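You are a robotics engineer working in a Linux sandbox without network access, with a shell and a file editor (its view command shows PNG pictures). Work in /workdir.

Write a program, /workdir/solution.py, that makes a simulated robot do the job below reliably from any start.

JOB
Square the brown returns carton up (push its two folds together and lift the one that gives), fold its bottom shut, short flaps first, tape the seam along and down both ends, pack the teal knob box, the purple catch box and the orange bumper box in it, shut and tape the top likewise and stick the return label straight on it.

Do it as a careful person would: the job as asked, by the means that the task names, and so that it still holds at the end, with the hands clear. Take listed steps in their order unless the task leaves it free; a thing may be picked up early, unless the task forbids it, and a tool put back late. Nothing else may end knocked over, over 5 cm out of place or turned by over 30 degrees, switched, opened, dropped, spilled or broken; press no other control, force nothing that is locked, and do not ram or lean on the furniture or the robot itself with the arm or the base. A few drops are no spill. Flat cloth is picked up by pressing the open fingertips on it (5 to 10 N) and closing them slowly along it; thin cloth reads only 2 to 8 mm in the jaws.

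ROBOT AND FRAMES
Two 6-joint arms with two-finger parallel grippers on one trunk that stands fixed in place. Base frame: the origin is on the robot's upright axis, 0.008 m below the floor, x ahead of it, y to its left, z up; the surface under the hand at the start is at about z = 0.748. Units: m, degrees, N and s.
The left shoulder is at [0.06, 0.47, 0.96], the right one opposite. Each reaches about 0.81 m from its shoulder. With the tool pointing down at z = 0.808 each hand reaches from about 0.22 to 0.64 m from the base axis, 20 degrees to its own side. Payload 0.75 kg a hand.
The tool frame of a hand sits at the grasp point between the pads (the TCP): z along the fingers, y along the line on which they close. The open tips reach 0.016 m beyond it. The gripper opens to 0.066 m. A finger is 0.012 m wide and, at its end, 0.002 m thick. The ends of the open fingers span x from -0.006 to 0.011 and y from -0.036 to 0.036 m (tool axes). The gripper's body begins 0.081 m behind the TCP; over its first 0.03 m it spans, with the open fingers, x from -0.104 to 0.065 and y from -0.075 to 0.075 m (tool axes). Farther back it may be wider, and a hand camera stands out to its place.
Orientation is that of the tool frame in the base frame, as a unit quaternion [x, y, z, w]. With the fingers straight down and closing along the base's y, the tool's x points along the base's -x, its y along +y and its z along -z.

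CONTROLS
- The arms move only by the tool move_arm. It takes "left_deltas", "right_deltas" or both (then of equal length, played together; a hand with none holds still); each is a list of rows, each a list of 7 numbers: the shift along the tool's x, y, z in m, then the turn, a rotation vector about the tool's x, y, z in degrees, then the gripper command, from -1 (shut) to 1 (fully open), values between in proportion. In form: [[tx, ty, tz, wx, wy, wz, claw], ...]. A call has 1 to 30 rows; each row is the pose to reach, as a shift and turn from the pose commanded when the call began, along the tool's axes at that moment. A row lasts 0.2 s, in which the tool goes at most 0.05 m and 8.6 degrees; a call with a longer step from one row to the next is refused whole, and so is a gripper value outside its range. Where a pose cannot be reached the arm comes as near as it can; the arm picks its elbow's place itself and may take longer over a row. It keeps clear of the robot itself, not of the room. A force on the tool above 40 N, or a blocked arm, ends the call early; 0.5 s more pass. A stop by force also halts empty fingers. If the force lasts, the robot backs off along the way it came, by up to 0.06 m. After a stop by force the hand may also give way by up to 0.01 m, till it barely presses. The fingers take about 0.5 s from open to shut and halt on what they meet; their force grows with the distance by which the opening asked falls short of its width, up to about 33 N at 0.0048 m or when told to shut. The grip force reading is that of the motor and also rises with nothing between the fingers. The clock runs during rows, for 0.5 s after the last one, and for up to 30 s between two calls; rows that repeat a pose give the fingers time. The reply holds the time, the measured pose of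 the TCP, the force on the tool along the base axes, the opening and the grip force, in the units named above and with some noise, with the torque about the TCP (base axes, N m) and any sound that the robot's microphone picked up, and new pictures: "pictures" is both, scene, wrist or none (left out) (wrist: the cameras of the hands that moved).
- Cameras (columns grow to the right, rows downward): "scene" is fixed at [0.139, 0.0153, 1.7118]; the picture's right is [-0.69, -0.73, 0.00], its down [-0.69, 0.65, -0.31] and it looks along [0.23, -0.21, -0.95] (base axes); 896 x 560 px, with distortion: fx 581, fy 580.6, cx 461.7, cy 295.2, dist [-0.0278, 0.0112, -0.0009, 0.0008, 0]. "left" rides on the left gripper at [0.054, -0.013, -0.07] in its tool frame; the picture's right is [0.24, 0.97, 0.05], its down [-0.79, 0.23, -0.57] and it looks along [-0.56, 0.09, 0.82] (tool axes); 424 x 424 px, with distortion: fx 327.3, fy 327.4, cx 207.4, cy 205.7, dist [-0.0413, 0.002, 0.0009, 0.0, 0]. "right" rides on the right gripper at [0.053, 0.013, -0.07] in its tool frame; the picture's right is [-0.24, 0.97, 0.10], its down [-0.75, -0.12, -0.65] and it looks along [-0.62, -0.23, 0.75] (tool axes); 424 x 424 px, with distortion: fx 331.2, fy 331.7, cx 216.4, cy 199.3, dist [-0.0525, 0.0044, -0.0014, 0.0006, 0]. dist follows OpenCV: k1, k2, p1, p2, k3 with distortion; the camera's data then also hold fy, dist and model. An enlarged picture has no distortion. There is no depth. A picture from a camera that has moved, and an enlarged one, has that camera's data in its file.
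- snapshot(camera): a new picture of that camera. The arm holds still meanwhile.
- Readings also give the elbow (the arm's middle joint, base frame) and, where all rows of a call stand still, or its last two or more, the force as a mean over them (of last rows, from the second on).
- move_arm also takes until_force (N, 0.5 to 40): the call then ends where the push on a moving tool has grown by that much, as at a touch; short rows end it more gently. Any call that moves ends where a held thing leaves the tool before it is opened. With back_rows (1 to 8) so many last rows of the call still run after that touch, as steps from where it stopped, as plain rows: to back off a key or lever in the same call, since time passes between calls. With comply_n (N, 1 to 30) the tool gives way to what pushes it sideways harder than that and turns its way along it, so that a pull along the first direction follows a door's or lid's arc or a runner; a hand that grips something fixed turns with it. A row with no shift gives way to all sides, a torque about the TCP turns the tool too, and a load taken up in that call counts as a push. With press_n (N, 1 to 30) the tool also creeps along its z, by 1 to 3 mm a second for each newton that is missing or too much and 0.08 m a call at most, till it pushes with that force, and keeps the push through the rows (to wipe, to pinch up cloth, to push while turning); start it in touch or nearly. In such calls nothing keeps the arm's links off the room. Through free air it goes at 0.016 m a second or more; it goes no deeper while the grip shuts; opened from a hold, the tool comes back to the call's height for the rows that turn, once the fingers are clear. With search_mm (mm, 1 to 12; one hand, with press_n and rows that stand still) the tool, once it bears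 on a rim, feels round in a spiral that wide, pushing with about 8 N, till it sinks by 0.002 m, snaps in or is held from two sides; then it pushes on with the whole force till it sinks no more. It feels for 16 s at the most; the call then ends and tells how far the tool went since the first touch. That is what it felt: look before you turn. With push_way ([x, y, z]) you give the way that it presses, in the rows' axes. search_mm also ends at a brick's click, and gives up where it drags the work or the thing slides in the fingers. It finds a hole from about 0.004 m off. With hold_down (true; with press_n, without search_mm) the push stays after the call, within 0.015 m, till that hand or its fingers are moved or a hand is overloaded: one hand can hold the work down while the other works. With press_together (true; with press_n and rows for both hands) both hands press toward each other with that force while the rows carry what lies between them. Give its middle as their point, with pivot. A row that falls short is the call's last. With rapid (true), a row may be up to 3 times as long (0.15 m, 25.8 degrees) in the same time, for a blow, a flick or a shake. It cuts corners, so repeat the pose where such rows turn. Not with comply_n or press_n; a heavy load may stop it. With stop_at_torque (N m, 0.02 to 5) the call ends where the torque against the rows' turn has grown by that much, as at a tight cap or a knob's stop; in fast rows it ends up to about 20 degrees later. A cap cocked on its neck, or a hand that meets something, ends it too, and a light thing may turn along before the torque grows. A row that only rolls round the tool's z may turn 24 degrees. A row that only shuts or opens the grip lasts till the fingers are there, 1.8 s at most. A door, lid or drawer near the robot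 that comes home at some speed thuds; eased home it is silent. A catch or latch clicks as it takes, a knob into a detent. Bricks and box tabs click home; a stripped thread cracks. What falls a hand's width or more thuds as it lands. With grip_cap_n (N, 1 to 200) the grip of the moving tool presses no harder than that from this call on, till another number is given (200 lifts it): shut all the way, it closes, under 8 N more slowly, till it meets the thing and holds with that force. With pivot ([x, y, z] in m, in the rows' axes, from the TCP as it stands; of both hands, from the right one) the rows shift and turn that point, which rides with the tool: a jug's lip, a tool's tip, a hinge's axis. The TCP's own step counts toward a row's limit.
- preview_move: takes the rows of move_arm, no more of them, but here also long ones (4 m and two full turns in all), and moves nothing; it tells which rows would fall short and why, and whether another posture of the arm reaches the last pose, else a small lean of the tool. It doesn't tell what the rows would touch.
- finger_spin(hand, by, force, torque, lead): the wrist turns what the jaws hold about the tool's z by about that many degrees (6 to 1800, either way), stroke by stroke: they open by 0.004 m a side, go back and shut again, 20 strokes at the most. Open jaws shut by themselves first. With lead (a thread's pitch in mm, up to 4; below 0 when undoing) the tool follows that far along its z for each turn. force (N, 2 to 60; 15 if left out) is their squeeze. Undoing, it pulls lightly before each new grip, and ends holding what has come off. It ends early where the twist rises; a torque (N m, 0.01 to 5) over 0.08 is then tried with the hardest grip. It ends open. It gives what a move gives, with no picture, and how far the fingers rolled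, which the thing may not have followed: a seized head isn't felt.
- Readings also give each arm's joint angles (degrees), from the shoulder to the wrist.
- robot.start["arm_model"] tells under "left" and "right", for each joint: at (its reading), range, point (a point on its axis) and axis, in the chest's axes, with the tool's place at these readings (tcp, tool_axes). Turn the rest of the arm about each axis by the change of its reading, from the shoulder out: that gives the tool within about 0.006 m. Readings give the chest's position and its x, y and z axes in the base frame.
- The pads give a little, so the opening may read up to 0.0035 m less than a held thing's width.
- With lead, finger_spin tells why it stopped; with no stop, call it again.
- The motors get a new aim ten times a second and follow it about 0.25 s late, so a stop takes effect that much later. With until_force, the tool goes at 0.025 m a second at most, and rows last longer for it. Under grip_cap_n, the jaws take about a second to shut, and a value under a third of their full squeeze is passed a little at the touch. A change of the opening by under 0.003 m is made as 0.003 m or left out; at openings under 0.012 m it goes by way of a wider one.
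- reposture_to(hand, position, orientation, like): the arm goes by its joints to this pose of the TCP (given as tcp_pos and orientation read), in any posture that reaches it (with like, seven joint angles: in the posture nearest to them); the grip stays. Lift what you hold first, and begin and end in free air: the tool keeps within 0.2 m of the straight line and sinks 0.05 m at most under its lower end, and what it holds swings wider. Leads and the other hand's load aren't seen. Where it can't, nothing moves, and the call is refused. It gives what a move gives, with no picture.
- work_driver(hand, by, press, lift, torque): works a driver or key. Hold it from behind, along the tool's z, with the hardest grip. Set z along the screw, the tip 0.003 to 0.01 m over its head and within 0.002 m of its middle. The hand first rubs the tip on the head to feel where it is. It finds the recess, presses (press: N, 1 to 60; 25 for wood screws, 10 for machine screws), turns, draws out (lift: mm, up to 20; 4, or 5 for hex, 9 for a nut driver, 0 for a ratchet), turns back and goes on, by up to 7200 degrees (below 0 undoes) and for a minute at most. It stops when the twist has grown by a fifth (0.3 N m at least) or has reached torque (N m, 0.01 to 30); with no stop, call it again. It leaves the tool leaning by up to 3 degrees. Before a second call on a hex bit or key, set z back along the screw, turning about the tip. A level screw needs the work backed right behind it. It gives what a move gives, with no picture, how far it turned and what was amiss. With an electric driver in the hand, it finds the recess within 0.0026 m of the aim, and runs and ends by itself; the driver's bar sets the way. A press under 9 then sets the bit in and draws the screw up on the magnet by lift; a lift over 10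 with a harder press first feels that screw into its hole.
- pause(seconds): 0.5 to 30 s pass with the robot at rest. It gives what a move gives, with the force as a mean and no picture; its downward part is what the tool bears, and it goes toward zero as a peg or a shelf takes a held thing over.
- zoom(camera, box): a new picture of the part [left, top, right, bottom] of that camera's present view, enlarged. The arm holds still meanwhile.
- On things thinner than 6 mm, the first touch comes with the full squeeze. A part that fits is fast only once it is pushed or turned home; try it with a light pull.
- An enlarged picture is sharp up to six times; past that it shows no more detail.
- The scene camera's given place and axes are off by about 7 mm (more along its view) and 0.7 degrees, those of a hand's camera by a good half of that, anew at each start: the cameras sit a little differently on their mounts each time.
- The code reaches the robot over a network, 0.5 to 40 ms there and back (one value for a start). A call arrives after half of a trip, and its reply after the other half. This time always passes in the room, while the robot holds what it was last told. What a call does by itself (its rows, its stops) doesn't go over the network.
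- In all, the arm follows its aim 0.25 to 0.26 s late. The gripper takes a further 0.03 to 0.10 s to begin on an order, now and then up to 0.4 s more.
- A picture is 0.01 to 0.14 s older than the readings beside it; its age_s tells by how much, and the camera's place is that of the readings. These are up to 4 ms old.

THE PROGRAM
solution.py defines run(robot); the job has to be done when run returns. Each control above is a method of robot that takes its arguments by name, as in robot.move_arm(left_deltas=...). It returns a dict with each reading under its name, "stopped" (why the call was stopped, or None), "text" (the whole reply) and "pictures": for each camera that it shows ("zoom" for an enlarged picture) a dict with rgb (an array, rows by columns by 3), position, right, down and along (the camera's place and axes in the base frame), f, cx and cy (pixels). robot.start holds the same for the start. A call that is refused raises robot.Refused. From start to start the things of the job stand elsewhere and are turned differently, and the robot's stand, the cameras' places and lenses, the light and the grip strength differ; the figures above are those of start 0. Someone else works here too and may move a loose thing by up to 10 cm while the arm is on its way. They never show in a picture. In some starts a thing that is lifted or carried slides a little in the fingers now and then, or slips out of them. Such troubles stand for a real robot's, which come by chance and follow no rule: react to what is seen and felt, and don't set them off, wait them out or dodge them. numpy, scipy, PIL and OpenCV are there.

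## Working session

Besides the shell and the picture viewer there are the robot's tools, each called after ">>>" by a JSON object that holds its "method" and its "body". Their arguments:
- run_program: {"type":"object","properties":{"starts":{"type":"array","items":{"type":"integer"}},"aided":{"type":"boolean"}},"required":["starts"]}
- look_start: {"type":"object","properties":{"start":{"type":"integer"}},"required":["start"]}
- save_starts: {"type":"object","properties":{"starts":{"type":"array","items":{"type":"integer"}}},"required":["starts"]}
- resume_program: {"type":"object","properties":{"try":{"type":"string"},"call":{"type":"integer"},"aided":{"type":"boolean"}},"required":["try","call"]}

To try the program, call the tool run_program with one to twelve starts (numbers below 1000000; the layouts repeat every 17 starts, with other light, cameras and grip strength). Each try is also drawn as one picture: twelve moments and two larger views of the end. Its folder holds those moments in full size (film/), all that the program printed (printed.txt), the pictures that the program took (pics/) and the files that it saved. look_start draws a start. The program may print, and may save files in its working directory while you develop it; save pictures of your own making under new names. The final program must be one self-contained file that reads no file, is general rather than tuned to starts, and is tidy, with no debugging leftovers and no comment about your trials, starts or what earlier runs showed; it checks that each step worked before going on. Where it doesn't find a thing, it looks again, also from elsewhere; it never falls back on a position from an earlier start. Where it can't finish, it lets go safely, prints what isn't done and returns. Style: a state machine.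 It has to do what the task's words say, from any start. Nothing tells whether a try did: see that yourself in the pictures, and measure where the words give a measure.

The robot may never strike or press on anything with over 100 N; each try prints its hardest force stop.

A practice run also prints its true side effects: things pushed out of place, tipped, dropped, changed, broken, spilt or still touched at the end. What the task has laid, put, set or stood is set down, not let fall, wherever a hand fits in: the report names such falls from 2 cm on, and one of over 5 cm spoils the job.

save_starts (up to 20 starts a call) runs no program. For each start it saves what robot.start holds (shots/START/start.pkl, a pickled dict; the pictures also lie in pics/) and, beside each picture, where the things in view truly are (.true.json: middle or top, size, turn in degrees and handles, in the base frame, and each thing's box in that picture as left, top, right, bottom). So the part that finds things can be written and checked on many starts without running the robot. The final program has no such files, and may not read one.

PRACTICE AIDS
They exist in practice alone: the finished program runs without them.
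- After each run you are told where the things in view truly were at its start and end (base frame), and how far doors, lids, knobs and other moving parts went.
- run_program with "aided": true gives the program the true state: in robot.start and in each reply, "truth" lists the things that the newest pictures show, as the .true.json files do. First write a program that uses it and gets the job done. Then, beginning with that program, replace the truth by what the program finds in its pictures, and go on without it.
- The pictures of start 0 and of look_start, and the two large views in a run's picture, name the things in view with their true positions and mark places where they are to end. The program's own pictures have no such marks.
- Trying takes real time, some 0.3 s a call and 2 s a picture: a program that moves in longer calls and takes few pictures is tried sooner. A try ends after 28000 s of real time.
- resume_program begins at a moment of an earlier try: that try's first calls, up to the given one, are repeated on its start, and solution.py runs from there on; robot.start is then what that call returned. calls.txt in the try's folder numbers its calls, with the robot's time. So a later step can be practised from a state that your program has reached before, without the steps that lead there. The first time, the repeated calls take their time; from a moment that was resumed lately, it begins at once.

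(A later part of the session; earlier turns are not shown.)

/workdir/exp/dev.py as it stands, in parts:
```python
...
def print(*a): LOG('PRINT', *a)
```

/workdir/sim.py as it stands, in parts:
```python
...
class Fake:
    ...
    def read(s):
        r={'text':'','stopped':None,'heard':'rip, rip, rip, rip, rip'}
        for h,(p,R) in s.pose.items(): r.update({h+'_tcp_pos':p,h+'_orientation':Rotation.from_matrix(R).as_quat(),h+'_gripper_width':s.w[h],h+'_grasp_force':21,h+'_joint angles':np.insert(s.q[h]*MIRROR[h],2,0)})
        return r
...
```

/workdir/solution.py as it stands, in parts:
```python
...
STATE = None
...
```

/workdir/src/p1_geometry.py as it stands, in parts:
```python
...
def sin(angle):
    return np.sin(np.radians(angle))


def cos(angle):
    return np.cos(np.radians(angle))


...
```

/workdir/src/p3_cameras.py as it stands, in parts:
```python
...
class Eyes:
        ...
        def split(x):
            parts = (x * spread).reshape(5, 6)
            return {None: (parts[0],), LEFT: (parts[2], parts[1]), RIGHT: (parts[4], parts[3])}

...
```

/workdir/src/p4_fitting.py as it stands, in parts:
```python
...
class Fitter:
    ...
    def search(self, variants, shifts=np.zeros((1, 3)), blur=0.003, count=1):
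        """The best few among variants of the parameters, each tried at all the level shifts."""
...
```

```bash
cd /workdir && python3 - <<'E'
import re,glob
for d in sorted(glob.glob('runs/09[0-4]_*')):
    try: L=open(d+'/log.txt').read().split('==== STATE ')
    except: continue
    o=[]
    for s in L:
        if s.startswith('PACK'):
            m=re.findall(r'\] T \[.*?\] \[(.*?)\]',s)
            o.append(m[-1] if m and 'FAIL' not in s else 'F')
    if o: print(d[5:],o)
E
cat exp/t_packed.py | head -30; python3 exp/t_packed.py '094*'
```

```text
090_start209 ['-1,2,3', '4,1,4', '0,1,1']
090_start215 ['0,0,0', '1,-1,0', '1,1,0']
090_start216 ['2,2,4', '3,1,6', '0,0,0']
090_start231 ['2,2,5', '5,1,7', '1,2,0']
090_start234 ['F', '0,2,3', '5,-2,5', 'F', '0,1,0']
092_start209 ['1,1,3', '-1,3,4', '0,0,0']
092_start211 ['6,1,9', '7,2,9', '6,2,10']
092_start215 ['3,3,7', '2,5,7', '3,4,8']
092_start220 ['5,2,7', 'F', '0,1,0', '1,0,1']
092_start234 ['F', '1,1,3', '0,2,4', '0,1,1']
092_start236 ['4,0,4', '0,2,2', 'F', 'F', 'F', 'F', 'F']
092_start239 ['3,0,4', '-1,2,1', '-1,1,-1']
092_start241 ['4,4,7', '2,6,8', '3,5,9']
092_start242 ['0,0,1', '-1,1,2', '0,2,1']
092_start246 ['1,-1,3', '0,2,1', '0,0,1']
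093_start301 ['F', '3,0,4', 'F', '0,1,2', '0,0,-1']
093_start302 ['F', 'F', 'F', 'F', 'F', 'F']
093_start303 ['F', '1,0,3', '0,1,3', '-1,0,0']
093_start304 ['4,3,7', '6,4,11', '4,4,8']
093_start306 ['5,2,6', 'F', '1,3,4', '0,0,-1']
093_start307 ['4,4,8', '3,3,5', '3,4,8']
093_start308 ['4,2,7', '3,3,7', '3,3,8']
093_start309 ['2,1,5', '0,2,4', 'F', '1,2,1']
093_start312 ['4,1,6', '1,2,4', '0,1,1']
093_start314 ['5,1,8', '3,4,8', '2,4,8']
093_start315 ['F', '3,2,4', '0,2,2', '0,1,-1']
093_start316 ['3,2,6', '1,2,4', '-1,0,0']
094_start215 ['2,3,6', '3,4,8', '4,4,8']
094_start246 ['F', 'F', 'F', 'F', 'F', 'F']
094_start301 ['F', '4,1,4', '1,2,2', '-1,1,-1']
094_start302 ['4,3,9', 'F', 'F', '1,2,6', '1,-1,0']
094_start312 ['3,3,6', '1,4,4', '0,0,0']
094_start315 ['F', '2,1,4', '0,1,2', '-1,0,0']
094_start407 ['1,0,3', '-1,-1,2', '0,0,1']
094_start412 ['0,0,2', '5,4,11', '1,0,1']
094_start413 ['3,-1,3', '4,2,11', '1,0,2']
094_start415 ['F', '2,0,3', '0,1,1', '-1,0,2']
import re,glob,pickle,numpy as np,sys
for d in sorted(sum((glob.glob('runs/'+a) for a in sys.argv[1:]),[])):
    n=[int(l[1:].split()[0]) for l in open(d+'/log.txt') if 'STATE FOLD_SHORT' in l or 'STATE PACK' in l]
    L=[(int(l[1:].split()[0]),l.split()[-1]) for l in open(d+'/log.txt') if '==== STATE' in l]
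    n=[b[0] for a,b in zip(L,L[1:]) if a[1]=='PACK' and b[1]=='FOLD_SHORT']
    if not n: continue
    f=[f for f in sorted(glob.glob(d+'/look_*_carton.pkl')) if int(f.split('_')[-2])>n[0]][0]
    T={}
    for v in pickle.load(open(f,'rb'))[0]: T.update(v['truth'])
    c=T['c']; y=(c['yaw']+90)%180-90; a=np.radians(y); al=np.array([np.cos(a),np.sin(a),0]); ac=np.array([-np.sin(a),np.cos(a),0]); o=[]
    for k in ('teal knob box','purple catch box','orange bumper box'):
        if k in T:
            t=T[k]; e=(np.array(t['centre'])-c['centre'])*1000; o.append(f"{k[0]} u{e@al:.0f} v{e@ac-76.8*np.sign(e@ac):.0f} yaw{(t['yaw']-y)%180-90:.0f} t{t['tilt']} top{(t['foot_top_z'][1]-c['centre'][2])*1000-50:.0f} {'x'.join(str(round(s*1000)) for s in t['size'])};")
    print(d[5:].replace('start',''),*o)
094_215 t u26 v22 yaw-1 t6 top-58 87x51x35; p u-30 v18 yaw0 t7 top-59 97x49x33; o u0 v29 yaw0 t3 top-32 78x44x29;
094_301 t u26 v25 yaw0 t6 top-57 90x52x36; p u-35 v21 yaw-1 t8 top-58 100x50x34; o u-3 v30 yaw-1 t2 top-31 80x45x30;
094_302 t u31 v21 yaw0 t6 top-55 95x55x38; p u-32 v19 yaw0 t7 top-56 106x53x36; o u1 v26 yaw0 t3 top-26 84x47x32;
094_312 t u27 v29 yaw1 t6 top-59 86x50x34; p u-31 v27 yaw-1 t8 top-60 95x48x32; o u-2 v29 yaw-1 t3 top-34 76x43x29;
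094_315 t u31 v24 yaw-2 t6 top-56 92x53x37; p u-32 v18 yaw0 t8 top-57 102x51x35; o u0 v28 yaw-1 t3 top-28 82x46x31;
094_407 t u29 v21 yaw1 t6 top-55 93x54x37; p u-34 v14 yaw-1 t8 top-56 104x52x35; o u0 v27 yaw0 t3 top-27 83x47x31;
094_412 t u26 v23 yaw-1 t5 top-55 96x56x39; p u-33 v16 yaw-1 t8 top-55 107x54x36; o u1 v28 yaw0 t3 top-25 86x48x32;
094_413 t u26 v20 yaw0 t5 top-54 97x56x39; p u-34 v14 yaw-1 t0 top-58 108x54x37; o u1 v24 yaw-1 t2 top-24 86x48x32;
094_415 t u31 v27 yaw0 t6 top-57 90x52x36; p u-30 v17 yaw0 t8 top-58 100x50x34; o u1 v27 yaw-1 t3 top-30 80x45x30;
```

```bash
cd /workdir && cat src/p9_tape.py; ./TT '094*' | cut -c1-260; RUNS='094*' python3 - < exp/t_walls.py
```

```text
# ---------------------------------------------------------------- taping

GUN_WEIGHT = 4.4
GUN_GRIP = vec(-0.044, -0.017, -0.014)  # where the fingertips take the handle
GUN_HANG = GUN_GRIP - (0.003, 0, 0)  # where they hold it once it hangs
GUN_CREEP = 0.007  # how far it has slid on in them by the time it is laid down
TWIST_CREEP = 0.004  # how much farther it slides in a stroke with twice the twist
GUN_BALLS = np.array([(x, -0.017, 0, 0.02) for x in (-0.135, -0.1, -0.065, -0.03)]
                     + [(*(GUN_ROLL + 0.028 * heading(way)), 0.032) for way in range(0, 360, 72)]
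                     + [(0.11, -0.033, 0, 0.022)] + [(*(GUN_ROLLER + z * Z), 0.015) for z in (-0.016, 0.016)])
WALL = END_FACE + ROLLER_RADIUS
TAPE_DOWN = 0.053
END_SPOTS = (-0.011, -0.029, -0.047)
HANDIEST_SPOT = vec(0.345, -0.165, -33)  # x, y and yaw of the carton that suit both arms' reach best

# Lifted by its handle, the gun swings in the fingers until the handle meets the hand's camera.
GUN_IN_HAND = aim(0, 51).T
HELD_GUN = Cargo(GUN, 2 * GUN_HANDLE.half[1], GUN_WEIGHT, np.c_[(GUN_BALLS[:, :3] - GUN_HANG) @ GUN_IN_HAND.T, GUN_BALLS[:, 3]],
                 -GUN_IN_HAND @ GUN_HANG, GUN_IN_HAND @ (GUN_ROLLER - GUN_HANG), GUN_IN_HAND[:, 2])

# A stroke of the roller has stations (along, up, lean) on the way in, on the carton and on the
# way out, the force with which it bears (along, up), the rips that are heard if the tape takes
# and the spots (along, up) where the tape is then seen. Bearing on an end wall makes the gun
# twist in the jaws, so there the hand twists against that.
Stroke = namedtuple("Stroke", "way_in run way_out force rips spots twist", defaults=[0])
UP_FAR_END = Stroke([(WALL + 0.035, -0.03, 0), (WALL + 0.02, -TAPE_DOWN, 0)],
                    [(WALL - 0.003, -TAPE_DOWN, 0), (WALL - 0.003, -0.006, 2)], [(WALL + 0.005, 0, 3), (WALL, 0.032, 6)],
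                    (-4.5, 0), 2, [(END_FACE + 0.001, up) for up in END_SPOTS], 6)
FAR_SEAM = Stroke([(0.097, 0.032, 8)], [(0.097, ROLLER_RADIUS, 8), (0.025, ROLLER_RADIUS, 8)], [(0.025, 0.034, 8)],
                  (0, -9), 2, [(along, 0.004) for along in (0.1, 0.08, 0.06, 0.04, 0.02)])
NEAR_SEAM = Stroke([(0.025, 0.034, 40)], [(0.03, ROLLER_RADIUS, 40), (-0.108, ROLLER_RADIUS, 52)], [(-0.112, 0.026, 56)],
                   (0, -10.5), 5, [(-along, 0.004) for along in (0, 0.02, 0.04, 0.06, 0.08, 0.1)])
DOWN_NEAR_END = Stroke([(-WALL - 0.02, 0.022, 56), (-WALL - 0.02, -0.016, 57)],
                       [(-WALL, -0.016, 58), (-WALL, -TAPE_DOWN - 0.007, 58)],
                       [(-WALL - 0.025, -TAPE_DOWN + 0.005, 55), (-WALL - 0.025, 0.02, 48), (-WALL, 0.06, 35)],
                       (4.5, 0), 2, [(-END_FACE - 0.001, up) for up in END_SPOTS], -6)
FIRST_HALF, SECOND_HALF = [UP_FAR_END, FAR_SEAM], [NEAR_SEAM, DOWN_NEAR_END]
STROKES = FIRST_HALF + SECOND_HALF


class Taping:
    """One side's strokes: those still to be made, and those made, by whether the tape was heard to take."""

    def __init__(self):
        self.to_do, self.taken, self.missed = STROKES.copy(), [], []


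def roller_at(carton, along, up, lean, roller):
    """The hand's waypoint with the roller, given in its axes, at a place on the carton and the gun leaning back."""
    nose = sin(lean) * carton.along - cos(lean) * Z
    axes = np.column_stack([nose, np.cross(nose, carton.across), -carton.across]) @ GUN_IN_HAND.T
    return Waypoint(carton.top(along, 0, up) - axes @ roller, axes, SHUT, bend=1 if lean < 25 else -1)


def roller_path(carton, strokes, roller=HELD_GUN.nose):
    return [roller_at(carton, *station, roller) for stroke in strokes for station in stroke.way_in + stroke.run + stroke.way_out]


def sight_gun(bench):
    """Looks how far the gun has swung in the fingers, which sets its roller aside."""
    arm = bench.mover.arms[RIGHT]
    place, axes = bench.mover.true_pose(RIGHT)

    def pose(params):
        gun_axes = axes @ to_matrix(np.r_[0, params[2:]]) @ GUN_IN_HAND
        return place - gun_axes @ (GUN_HANG + params[0] * X + params[1] * Z), gun_axes

    views = [bench.eyes.scene(bench.things[CARTON].top(), 0.3), bench.eyes.wrist(LEFT)]
    gun, arm.cargo = arm.cargo, EMPTY
    fitter = Fitter(lambda params: assemble([GUN_SHAPE], *pose(params)), list(map(bench.eyes.correct, views)), bench.others())
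    arm.cargo = gun
    swung, = fitter.search([vec(0, 0, swing, 0) for swing in range(-24, 13)], blur=0.002)
    fit = fitter.refine(swung, vec(0.003, 0.003, 2, 2))
    origin, gun_axes = pose(fit)
    aside = ((origin + gun_axes @ GUN_ROLLER - place) @ axes - gun.nose) @ gun.upside
    LOG("gun", fit, fitter.support(fit), aside)
    if fitter.support(fit) > 0.22:
        arm.cargo = gun._replace(nose=gun.nose + aside * gun.upside)


def flap_holds(carton):
    """Ways for the open left fingertips to come down on both long flaps and press them shut."""
    for along, pitch in itertools.product((-0.04, -0.055, -0.07), (45, 40, 35)):
        yield [Waypoint(carton.top(along, 0, up), aim(carton.yaw - 12, pitch), claw, -press * Z) for up, claw, press in
               ((0.1, OPEN, 0), (0.045, OPEN, 0), (0.025, 0.6, 5), (0.004, 0.5, 13))]


def side_holds(carton):
    """Ways for the back of a left finger to press on the carton's top edge; its tip would pierce the board."""
    for swing, pitch in itertools.product((52, 47, 42), (19, 22)):
        down = Waypoint(carton.top(-0.02, 0.052, 0.005), aim(carton.yaw - swing, pitch, -90), SHUT, -11 * Z - carton.along)
        yield [moved(down, 0.06 * Z + 0.02 * carton.across), moved(down, 0.01 * Z), down]


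def best_left_hold(mover, carton, ways):
    return easiest(ways(carton), lambda path: mover.ease(LEFT, path, (FLAT, CARTON)))


def work_ease(mover, carton):
    """Rates a place for the standing carton by how easily the hands fold and tape it there."""
    arm = mover.arms[RIGHT]
    cargo, arm.cargo = arm.cargo, EMPTY
    eases = [best_left_hold(mover, carton, ways)[1] for ways in (flap_holds, side_holds)]
    eases += [best_fold(mover, carton, side)[1] for side in (FAR_END, LEFT_SIDE)]
    arm.cargo = HELD_GUN
    eases += [mover.ease(RIGHT, roller_path(carton, half), (CARTON, GUN, *BOXES)) for half in (FIRST_HALF, SECOND_HALF)]
    arm.cargo = cargo
    return min(eases)


def work_spot(bench, posture):
    """The standing carton at a place where the hands can fold and tape it."""
    return nearest_stand(bench, HANDIEST_SPOT, posture, lambda place: [bearing(RIGHT, place) - 80],
                         lambda carton: [carton.footprint(HAND_ROOM)], functools.partial(work_ease, bench.mover))


def gun_path(mover, params):
    """From above the gun's handle down to the grip on it."""
    origin, axes = pose_of(params)
    grips = [Waypoint(origin + axes @ GUN_GRIP + GUN_HALF_THICKNESS * Z, aim(params[2] + twist, pitch), 0.5)
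             for twist in (0, 6, -6) for pitch in (55, 62, 70, 78)]
    return easiest(([moved(grip, 0.1 * Z), moved(grip, 0.04 * Z), grip] for grip in grips),
                   lambda path: mover.ease(RIGHT, path, (GUN, TABLE, CARTON)))[0]


def grip_gun(bench):
    mover = bench.mover
    mover.go(0.07, 2, **bench.approach(GUN, lambda: {RIGHT: gun_path(mover, bench.things[GUN].params)}))
    mover.grip(RIGHT, SHUT, 6, grip_cap_n=20)


def lift_gun(bench):
    """Lifts the gun in a grip that lets it swing onto its rest, then grips it with all force."""
    bench.lift(RIGHT, HELD_GUN, 0.09)
    bench.mover.grip(RIGHT, SHUT, grip_cap_n=200)


def lay_gun(bench, params):
    mover = bench.mover
    mover.arms[RIGHT].cargo = EMPTY
    path = gun_path(mover, slid(params, -GUN_CREEP * heading(params[2])))
    mover.arms[RIGHT].cargo = HELD_GUN
    lowering = [moved(path[-1], up * Z)._replace(claw=SHUT) for up in (0.06, 0.01, 0)]
    mover.travel(right=lowering)
    mover.go(0.07, 2, right=lowering)
    mover.arms[RIGHT].cargo, bench.things[GUN].params = EMPTY, params
    bench.note(GUN)
    mover.grip(RIGHT, path[-1].claw)
    mover.go(right=path[::-1])


def roll(bench, stroke, taping, attempt):
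    """Feels for the carton with the roller and runs it through a stroke; returns whether the tape was heard to take.

    A weak grip needs more twist. A stroke that has missed before is made harder, and then a little to either side.
    """
    mover, carton, arm = bench.mover, bench.things[CARTON], bench.mover.arms[RIGHT]
    misses = taping.missed.count(stroke)
    harder = min(np.interp(mover.squeeze(RIGHT), (21, 27), (1.1, 0)) + 0.7 * min(misses, 2), 1.7) * bool(stroke.twist)
    twist = turn(2, stroke.twist * (1 + harder))
    sideways = (0, 0, 0.011, -0.011)[misses % 4]
    force = stroke.force[0] * carton.along + stroke.force[1] * Z
    mover.sounds.clear()
    sight_gun(bench)
    way_in, run, way_out = ([roller_at(carton, *station, arm.cargo.nose + sideways * arm.cargo.upside) for station in part]
                            for part in stroke[:3])
    if stroke == FAR_SEAM:  # the roller may have run over the edge
        way_in[0], run[0] = (moved(start, -0.014 * attempt * carton.along) for start in (way_in[0], run[0]))
    mover.go(0.06, right=way_in)
    off = -mover.error(RIGHT) * Z * bool(stroke.twist)
    mover.go(0.06, 0, right=[moved(run[0], off)])

    def bear_on(waypoints, speed):
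        mover.go(speed, right=[Waypoint(waypoint.place + off, waypoint.axes @ twist, SHUT, force) for waypoint in waypoints])

    for _ in range(8):
        bear_on(run[:1], 0.04)
        error, to_roller = mover.error(RIGHT), run[0].axes @ arm.cargo.nose
        above = (error + off) @ (to_roller / to_roller[2] if stroke.twist else Z)
        LOG("  bear", vec((error + off) @ carton.across, above))
        if not (-0.021 if stroke == NEAR_SEAM else -0.012) < above < 0.021:  # it has missed its place, or the carton has slid
            mover.go(0.06, 0, right=way_in[-1:] + way_out)
            return False
        miss = (-0.7 * above if stroke.twist else error[2] + 0.003) * Z - 0.6 * (error + off) @ carton.across * carton.across
        off += miss
        if np.linalg.norm(miss) < 0.003 or off @ unit(force) > 0.027:
            break
    TRACE(mover, bench, True, carton.top())
    bear_on(run, 0.015)
    TRACE(mover, bench, True, carton.top())
    mover.go(0.06, 0, right=way_out)
    arm.cargo = arm.cargo._replace(nose=arm.cargo.nose + TWIST_CREEP * harder * unit(arm.cargo.nose))
    LOG("rips", mover.sounds.count("rip"))
    taken = mover.sounds.count("rip") >= stroke.rips
    (taping.taken if taken else taping.missed).append(stroke)
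    return taken


def make_stroke(bench, stroke, taping):
    """Tries a stroke until the tape is heard to take or has twice failed to; returns whether it has taken."""
    misses = len(taping.missed)
    for attempt in range(3):
        bench.mover.go(0.06, 2, right=roller_path(bench.things[CARTON], [stroke], bench.mover.arms[RIGHT].cargo.nose)[:1])
        bench.mover.check_hold(RIGHT)
        if attempt:
            bench.glance(CARTON, [LEFT])
        taken = roll(bench, stroke, taping, attempt)
        if taken or len(taping.missed) == misses + 2:
            break
    return taken


def tape_seam(bench, taping):
    """Makes the strokes that are still to be made, while the left hand holds the carton."""
    mover = bench.mover
    mover.travel(right=roller_path(bench.things[CARTON], taping.to_do[:1]))
    ways = flap_holds if taping.to_do[0] in FIRST_HALF else side_holds
    hold = bench.approach(CARTON, lambda: {LEFT: best_left_hold(mover, bench.things[CARTON], ways)[0]})[LEFT]
    mover.go(0.05, 2, left=hold)
    require(mover.error(LEFT)[2] < 0.008, "the long flaps do not go down")
    bench.rivals = [bench.things[CARTON]]
    bench.note(CARTON, bench.things[CARTON].with_flaps(LONG_FLAPS, 90))
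    bench.glance(CARTON, [LEFT])
    for stroke in taping.to_do.copy():
        if stroke == NEAR_SEAM and ways is flap_holds:
            lifted, hold = moved(hold[-1], 0.04 * Z), best_left_hold(mover, bench.things[CARTON], side_holds)[0]
            mover.go(0.08, left=[lifted, *hold])
            mover.change_wrist(RIGHT, roller_path(bench.things[CARTON], SECOND_HALF, mover.arms[RIGHT].cargo.nose))
        taken, carton = make_stroke(bench, stroke, taping), bench.things[CARTON]
        if stroke == FAR_SEAM and not carton.taped:
            require(taken, "the tape has not taken")
            bench.note(CARTON, Carton(carton.posture, carton.params, taped=True))
        taping.to_do.remove(stroke)
    mover.go(0.08, left=hold[::-1])
    bench.rivals = []


def looks_bare(carton, views, along, up):
    """Whether all views of a spot on the seam's line show it in the colour that the board has to its sides."""
    spot = carton.top(along, 0, up)
    points = spot + np.multiply.outer([(-0.013, -0.006, 0.006, 0.013), (-0.055, -0.043, 0.043, 0.055)], carton.across)
    contrasts = []
    for view in views:
        seen = view.sees(points)
        if seen.any(1).all() and unit(view.place - spot) @ (Z if up > 0 else np.sign(along) * carton.along) > 0.3:
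            tone = np.log(sample(view.rgb, view.project(points)) + 10.0)
            tape, board = (np.median(tints[shown]) for tints, shown in zip(tone[..., 0] - tone[..., 2], seen))
            contrasts.append(abs(tape - board))
    SPOT(round(max(contrasts, default=-1), 2))
    return max(contrasts, default=1) < 0.22


def missing_strokes(bench, taping, patches):
    """Looks at the seam and at both ends; returns the strokes from the first to the last that has left no tape.

    Glare can hide tape, so a stroke that has twice been heard to take counts as done.
    After two patches, an end that is taped most of the way down will do.
    """
    views = []
    for aside in (0, -20, 20):
        carton = bench.things[CARTON]
        for hand, end, swing in ((RIGHT, 1, -55), (LEFT, -1, 15)):
            bench.watch(carton.top(end * END_FACE), [hand], swing + aside, end * carton.along)
        carton = bench.look(CARTON)
        views += bench.views
        bare = [index for index, stroke in enumerate(STROKES) if taping.taken.count(stroke) < 2 for along, up in stroke.spots
                if (patches < 2 or up > END_SPOTS[-1]) and looks_bare(carton, views, along, up)]
        LOG("bare", bare, SPOT())
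        if not bare:
            return []
    return STROKES[bare[0]:bare[-1] + 1]

094_215@209 FW -53>-5,-5 w25.1 r2; fs 97>29,-2 r3; ns 24>-129,-1 r7; NW -16>-59,-9 w25.7 r1; s NW -13>-55,-12 w26.7 r3; bare[] 
094_215@557 s s ns 35>-98,-7 r9; NW -16>-55,-11 w25.4 r1; NW -11>-57,-16 w27.0 r1; s bare[]
094_246@258 FW -46>-4,-4 w24.8 r1; FW -48>2,-4 w25.5 r3; fs 102>33,-6 r4; ns 40>-99,-4 r9; s NW -11>-55,-17 w26.0 r0; ns -117>-83,13 r3; s bare[33] 
094_246@386 NW -12>-55,-17 w26.5 r1; s NW -3>-47,7 w25.9 r2; bare[]
094_301@217 FW -48>3,-5 w25.4 r3; fs 95>25,-2 r5; ns 20>-133,-2 r8; s NW -12>-54,-12 w25.7 r1; s NW -5>-48,-4 w26.4 r3; bare[] 
094_301@611 FW -51>2,-10 w25.7 r4; fs 89>25,-4 r3; ns 19>-139,-7 r8; s NW -13>-54,-6 w25.7 r1; s NW -8>-51,-5 w27.1 r3; bare[3] 
094_301@721 NW -15>-59,-13 w26.7 r0; s NW -8>-52,1 w26.7 r3; bare[]
094_302@230 FW -49>6,1 w22.4 r4; fs 95>28,-4 r3; ns 20>-128,-9 r7; s NW -12>-54,-8 w22.9 r3; bare[] 
094_302@666 s s FW -48>-9,4 w23.1 r5; fs 105>41,-7 r4; ns 36>-100,-3 r8; s s NW -11>-58,-3 w21.8 r4; bare[]
094_312@270 FW -50>-7,-4 w25.1 r3; fs 103>41,0 r4; ns 34>-101,-3 r9; s s s NW -13>-59,6 w24.8 r3; bare[] 
094_312@622 FW -51>-5,-9 w25.4 r3; fs 92>24,2 r4; ns 16>-132,-12 r7; s s NW -13>-56,-9 w25.1 r4; bare[]
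094_315@242 FW -41>7,3 w22.9 r4; fs 102>33,-3 r4; ns 27>-106,0 r7; s NW -5>-53,-4 w22.9 r3; bare[] 
094_315@616 FW -47>4,2 w23.0 r4; fs 98>30,-2 r4; ns 27>-127,-7 r7; s NW -10>-48,-1 w21.8 r3; bare[]
094_407@217 FW -46>-5,-5 w22.7 r3; fs 100>31,-3 r5; ns 34>-101,5 r8; s NW -21>-64,-4 w23.0 r2; bare[3] 
094_407@311 s NW -8>-48,-6 w22.5 r3; bare[] 
094_407@608 FW -50>-4,-1 w23.0 r3; fs 99>31,-3 r3; s ns 27>-126,-21 r1; s ns 22>-127,-14 r8; s s NW -17>-57,-8 w23.0 r4; bare[]
094_412@206 FW -49>-7,-1 w23.1 r3; fs 105>38,-5 r4; ns 37>-97,-3 r8; s NW -9>-46,-8 w21.8 r3; bare[] 
094_412@550 FW -49>0,3 w22.8 r3; fs 102>33,-4 r2; ns 27>-127,-4 r8; s NW -4>-41,-3 w21.8 r3; bare[]
094_413@257 FW -49>5,-4 w25.3 r4; fs 97>29,-1 r3; ns 22>-133,-9 r8; NW -7>-52,-7 w25.2 r0; ns -118>-84,2 r3; s bare[33] 
094_413@368 NW -12>-55,-16 w26.4 r0; s ns -117>-81,5 r3; bare[] 
094_413@657 FW -47>6,-2 w25.6 r4; fs 98>27,-2 r2; s ns 37>-97,-8 r10; NW -10>-52,-11 w25.7 r1; NW 5>8,4 w25.1 r1; s bare[33] 
094_413@806 s s NW -13>-58,-6 w26.5 r4; bare[]
094_415@300 FW -50>-8,1 w22.9 r3; fs 100>37,-2 r5; ns 40>-96,1 r9; s NW -11>-51,1 w21.8 r3; bare[]
```

View /workdir/v/a.jpg

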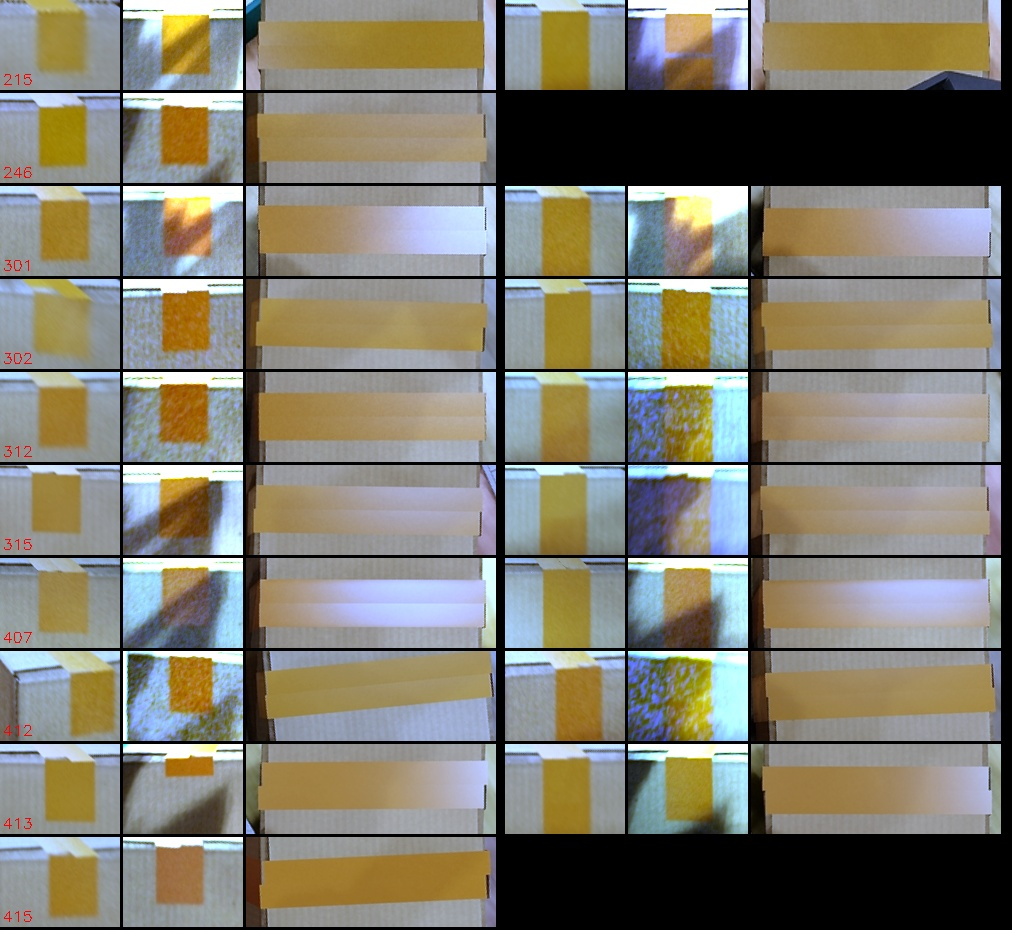

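```bash
cd /workdir; cat exp/t_walls.py; W=200 ./F 413 300 440 | grep -v carton | sed 's/| .*//' | cut -c1-150
```

```text
exec(open('/workdir/off.py').read())
import re
rows=[]
for d in sorted(sum((glob.glob('runs/'+a) for a in os.environ['RUNS'].split()),[])):
    ims=[]
    for n in re.findall(r'\[(\d+) \d+\] bare \[\]',open(d+'/log.txt').read()):
        V,T,ex=load(f'{d}/look_{int(n):03d}_carton.pkl'); c=Carton(ex['posture'],ex['thing'],True)
        a,b=np.meshgrid(np.arange(-0.06,0.06,0.001),np.arange(0.01,-0.08,-0.001))
        for hand,end in ((RIGHT,1),(LEFT,-1)):
            v=[v for v in V if v.hand==hand][0]; P=c.top(end*END_FACE)+a[...,None]*c.across+b[...,None]*Z
            im=sample(v.rgb,v.project(P)).astype(float); ims.append(np.clip(im*150/np.median(im,axis=(0,1)),0,255).astype(np.uint8)); ims.append(np.zeros((90,3,3),np.uint8))
        a,b=np.meshgrid(np.arange(-0.125,0.125,0.001),np.arange(0.045,-0.045,-0.001)[:90])
        im=sample(V[0].rgb,V[0].project(c.top(up=0.002)+a[...,None]*c.along+b[...,None]*c.across)).astype(float); ims.append(np.clip(im*150/np.median(im[:15],axis=(0,1)),0,255).astype(np.uint8)); ims.append(np.zeros((90,9,3),np.uint8))
    if ims:
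        im=np.hstack(ims); im=np.ascontiguousarray(np.pad(im,((0,3),(0,1012-im.shape[1]),(0,0)))); cv2.putText(im,d.split('start')[1],(2,84),0,0.5,(255,0,0)); rows.append(im)
cv2.imwrite('v/a.jpg',np.vstack(rows)[...,::-1])
300 T [-2,-1,-5] [-4,1,-9] ROL [-133,-9,-11] d [-3,-13,2] lean46 t92 w21.9 g20 
301 rips 8
304 gun (-.000 -.006 -.596 .835) .421 .00559
307   bear (-.005 -.005)
308   bear (-.002 -.001)
309 T [-2,-1,-5] [6,-7,11] ROL [-124,-11,-7] d [-25,-14,-30] lean57 t88 w25.2 g21 
311 T [-2,-1,-5] [6,-5,10] ROL [-124,-7,-52] d [-26,-14,-33] lean57 t88 w25.3 g21 
312 rips 0
317 gun (-.000 -.007 -1.915 6) .428 .00158
320  'rip'}
320   bear (-.006 -.009)
321   bear (-.003 .001)
322 T [-1,-1,-5] [8,-9,11] ROL [-118,-9,6] d [-27,-14,-37] lean60 t87 w26 g21 
323  'rip'}
324 T [-1,-1,-5] [19,-7,13] ROL [-84,2,13] d [-3,-10,6] lean77 t80 w21.8 g21 
325  'rip'}
325 rips 3
326 == RETURN_GUN
327  'snap'}
333 find tape gun (.446 -.617 30 .738 1.000) .408 
333 == CHECK_TAPE
339 bare [3 3] [1.12 1.05 1.02 .24 .68 .87 1.03 1.15 1.27 1.33 1.34 1.33 1.21 1.01 1.37 .02 .02]
344 bare [3 3] [1.15 1.08 1.02 .24 .78 .96 1.1 1.22 1.31 1.33 1.35 1.33 1.22 1.01 1.37 .06 .02]
349 bare [3 3] [1.16 1.07 1.05 .25 .79 .97 1.1 1.22 1.31 1.35 1.36 1.33 1.22 1.01 1.33 .06 .02]
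349 FAIL check_tape ('some tape is missing')
350 T 
350 == RECOVER
360 == CHECK_TAPE
360 == SET_IN_PLACE
360 == TAKE_GUN
364 find tape gun (.446 -.617 30 .738 1.000) .416 
368 == TAPE
379 gun (.001 -.006 .458 .873) .424 .00425
382   bear (-.006 -.007)
383   bear (-.002 -.001)
384 T [-2,-1,-5] [5,-6,3] ROL [-125,-19,-12] d [-32,-19,-38] lean57 t88 w26.4 g21 
386 T [-2,-1,-5] [5,-4,4] ROL [-126,-16,-55] d [-32,-19,-39] lean57 t87 w26.4 g21 
387 rips 0
392 gun (-.001 .001 -21 1.487) .0798 .0594
395  'rip'}
395   bear (-.006 -.009)
396  'rip'}
396   bear (-.003 .002)
397 T [-2,-1,-6] [9,-7,6] ROL [-117,0,6] d [-27,-11,-37] lean60 t87 w26 g21 
399 T [-1,0,-6] [20,-8,7] ROL [-81,5,11] d [-4,-13,6] lean77 t78 w21.8 g21 
400  'rip snap'}
400 rips 3
401 == RETURN_GUN
408 find tape gun (.444 -.619 29 .738 1.000) .407 
408 == CHECK_TAPE
414 bare [] [1.11 1.01 1.01 .29 .51 .76 .95 1.11 1.26 1.34 1.35 1.36 1.24 1.04]
414 == SET_IN_PLACE
414 spot (.435 -.245 -67) .61
422 T [-1,-1,0] [-3,1,2] 
424 T [0,-1,2] [-3,0,1] 
429 == SET_IN_PLACE
429 == TURN_OVER
437 T [-1,0,1] [-5,1,3] 
439 T [-2,-1,1] [-7,1,2] 
```

```bash
cd /workdir && python3 - <<'E'
import re,glob,numpy as np
rows=[]
for d in sorted(glob.glob('runs/09[2-4]_*')):
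    L=open(d+'/log.txt').read().splitlines(); yaw=-40; prev=None; gs=[]
    for i,l in enumerate(L):
        m=re.search(r'\] carton \(\S+ \S+ (\S+)',l)
        if m: yaw=float(m[1])
        m=re.search(r'T \[.*?\] \[(.*?)\] ROL \[(.*?)\].* w(\S+) g(\d+)',l)
        if m:
            e=np.array(eval(m[1])); r=eval(m[2]); cur=(e[0]*np.cos(np.radians(yaw))+e[1]*np.sin(np.radians(yaw)),e[2],r,float(m[3]),int(m[4])); prev,last=(cur,prev); gs.append(int(m[4]))
        m=re.search(r'\] rips (\d+)',l)
        if m and last and last[2][0]<-110: rows.append((d[5:].replace('start',''),round(prev[0]-last[0]),prev[1]-last[1],last[2][2],prev[2][2],prev[2][1],last[3],prev[3],prev[4],int(m[1])))
    if gs: print(d[-3:],int(np.median(gs)),end='; ')
print()
ok=[r for r in rows if r[4]<-30]; print(len(ok),'normal: along change',sorted(r[1] for r in ok),'z',min(r[2] for r in ok),max(r[2] for r in ok))
for r in rows:
    if r[4]>=-30: print(r)
E
```

```text
209 33; 211 33; 215 22; 220 24; 234 33; 236 33; 239 24; 241 33; 242 33; 246 22; 301 21; 302 33; 303 31; 304 33; 306 33; 307 27; 308 31; 309 33; 312 22; 314 33; 315 29; 316 27; 215 22; 246 22; 301 21; 302 33; 312 22; 315 29; 407 33; 412 30; 413 21; 415 33; 
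92 normal: along change [-7, -5, -5, -4, -3, -3, -3, -3, -2, -2, -2, -2, -2, -2, -2, -2, -2, -2, -2, -2, -2, -2, -2, -2, -1, -1, -1, -1, -1, -1, -1, -1, -1, -1, -1, -1, -1, -1, -1, -1, -1, -1, -1, -1, -1, -1, -1, -1, -1, -1, -1, -1, -1, -1, -1, -1, -1, -1, -1, -1, -1, -1, -1, -1, -1, -1, -1, -1, -1, -1, -1, -1, -1, -1, -1, -1, 0, 0, 0, 0, 0, 0, 0, 0, 0, 0, 1, 1, 1, 1, 1, 1] z -3 7
('093_316', -13, np.int64(-6), -52, -5, 1, 23.2, 23.6, 27, 4)
('093_316', -13, np.int64(-6), -52, -5, 1, 23.2, 23.6, 27, 4)
('094_246', 5, np.int64(0), 10, 11, 13, 26.0, 21.8, 22, 3)
('094_413', 8, np.int64(2), 6, 13, 2, 26.0, 21.8, 21, 3)
('094_413', 10, np.int64(1), 6, 11, 5, 26.0, 21.8, 21, 3)
('094_413', -23, np.int64(5), 5, 8, 4, 25.1, 21.8, 21, 1)
```

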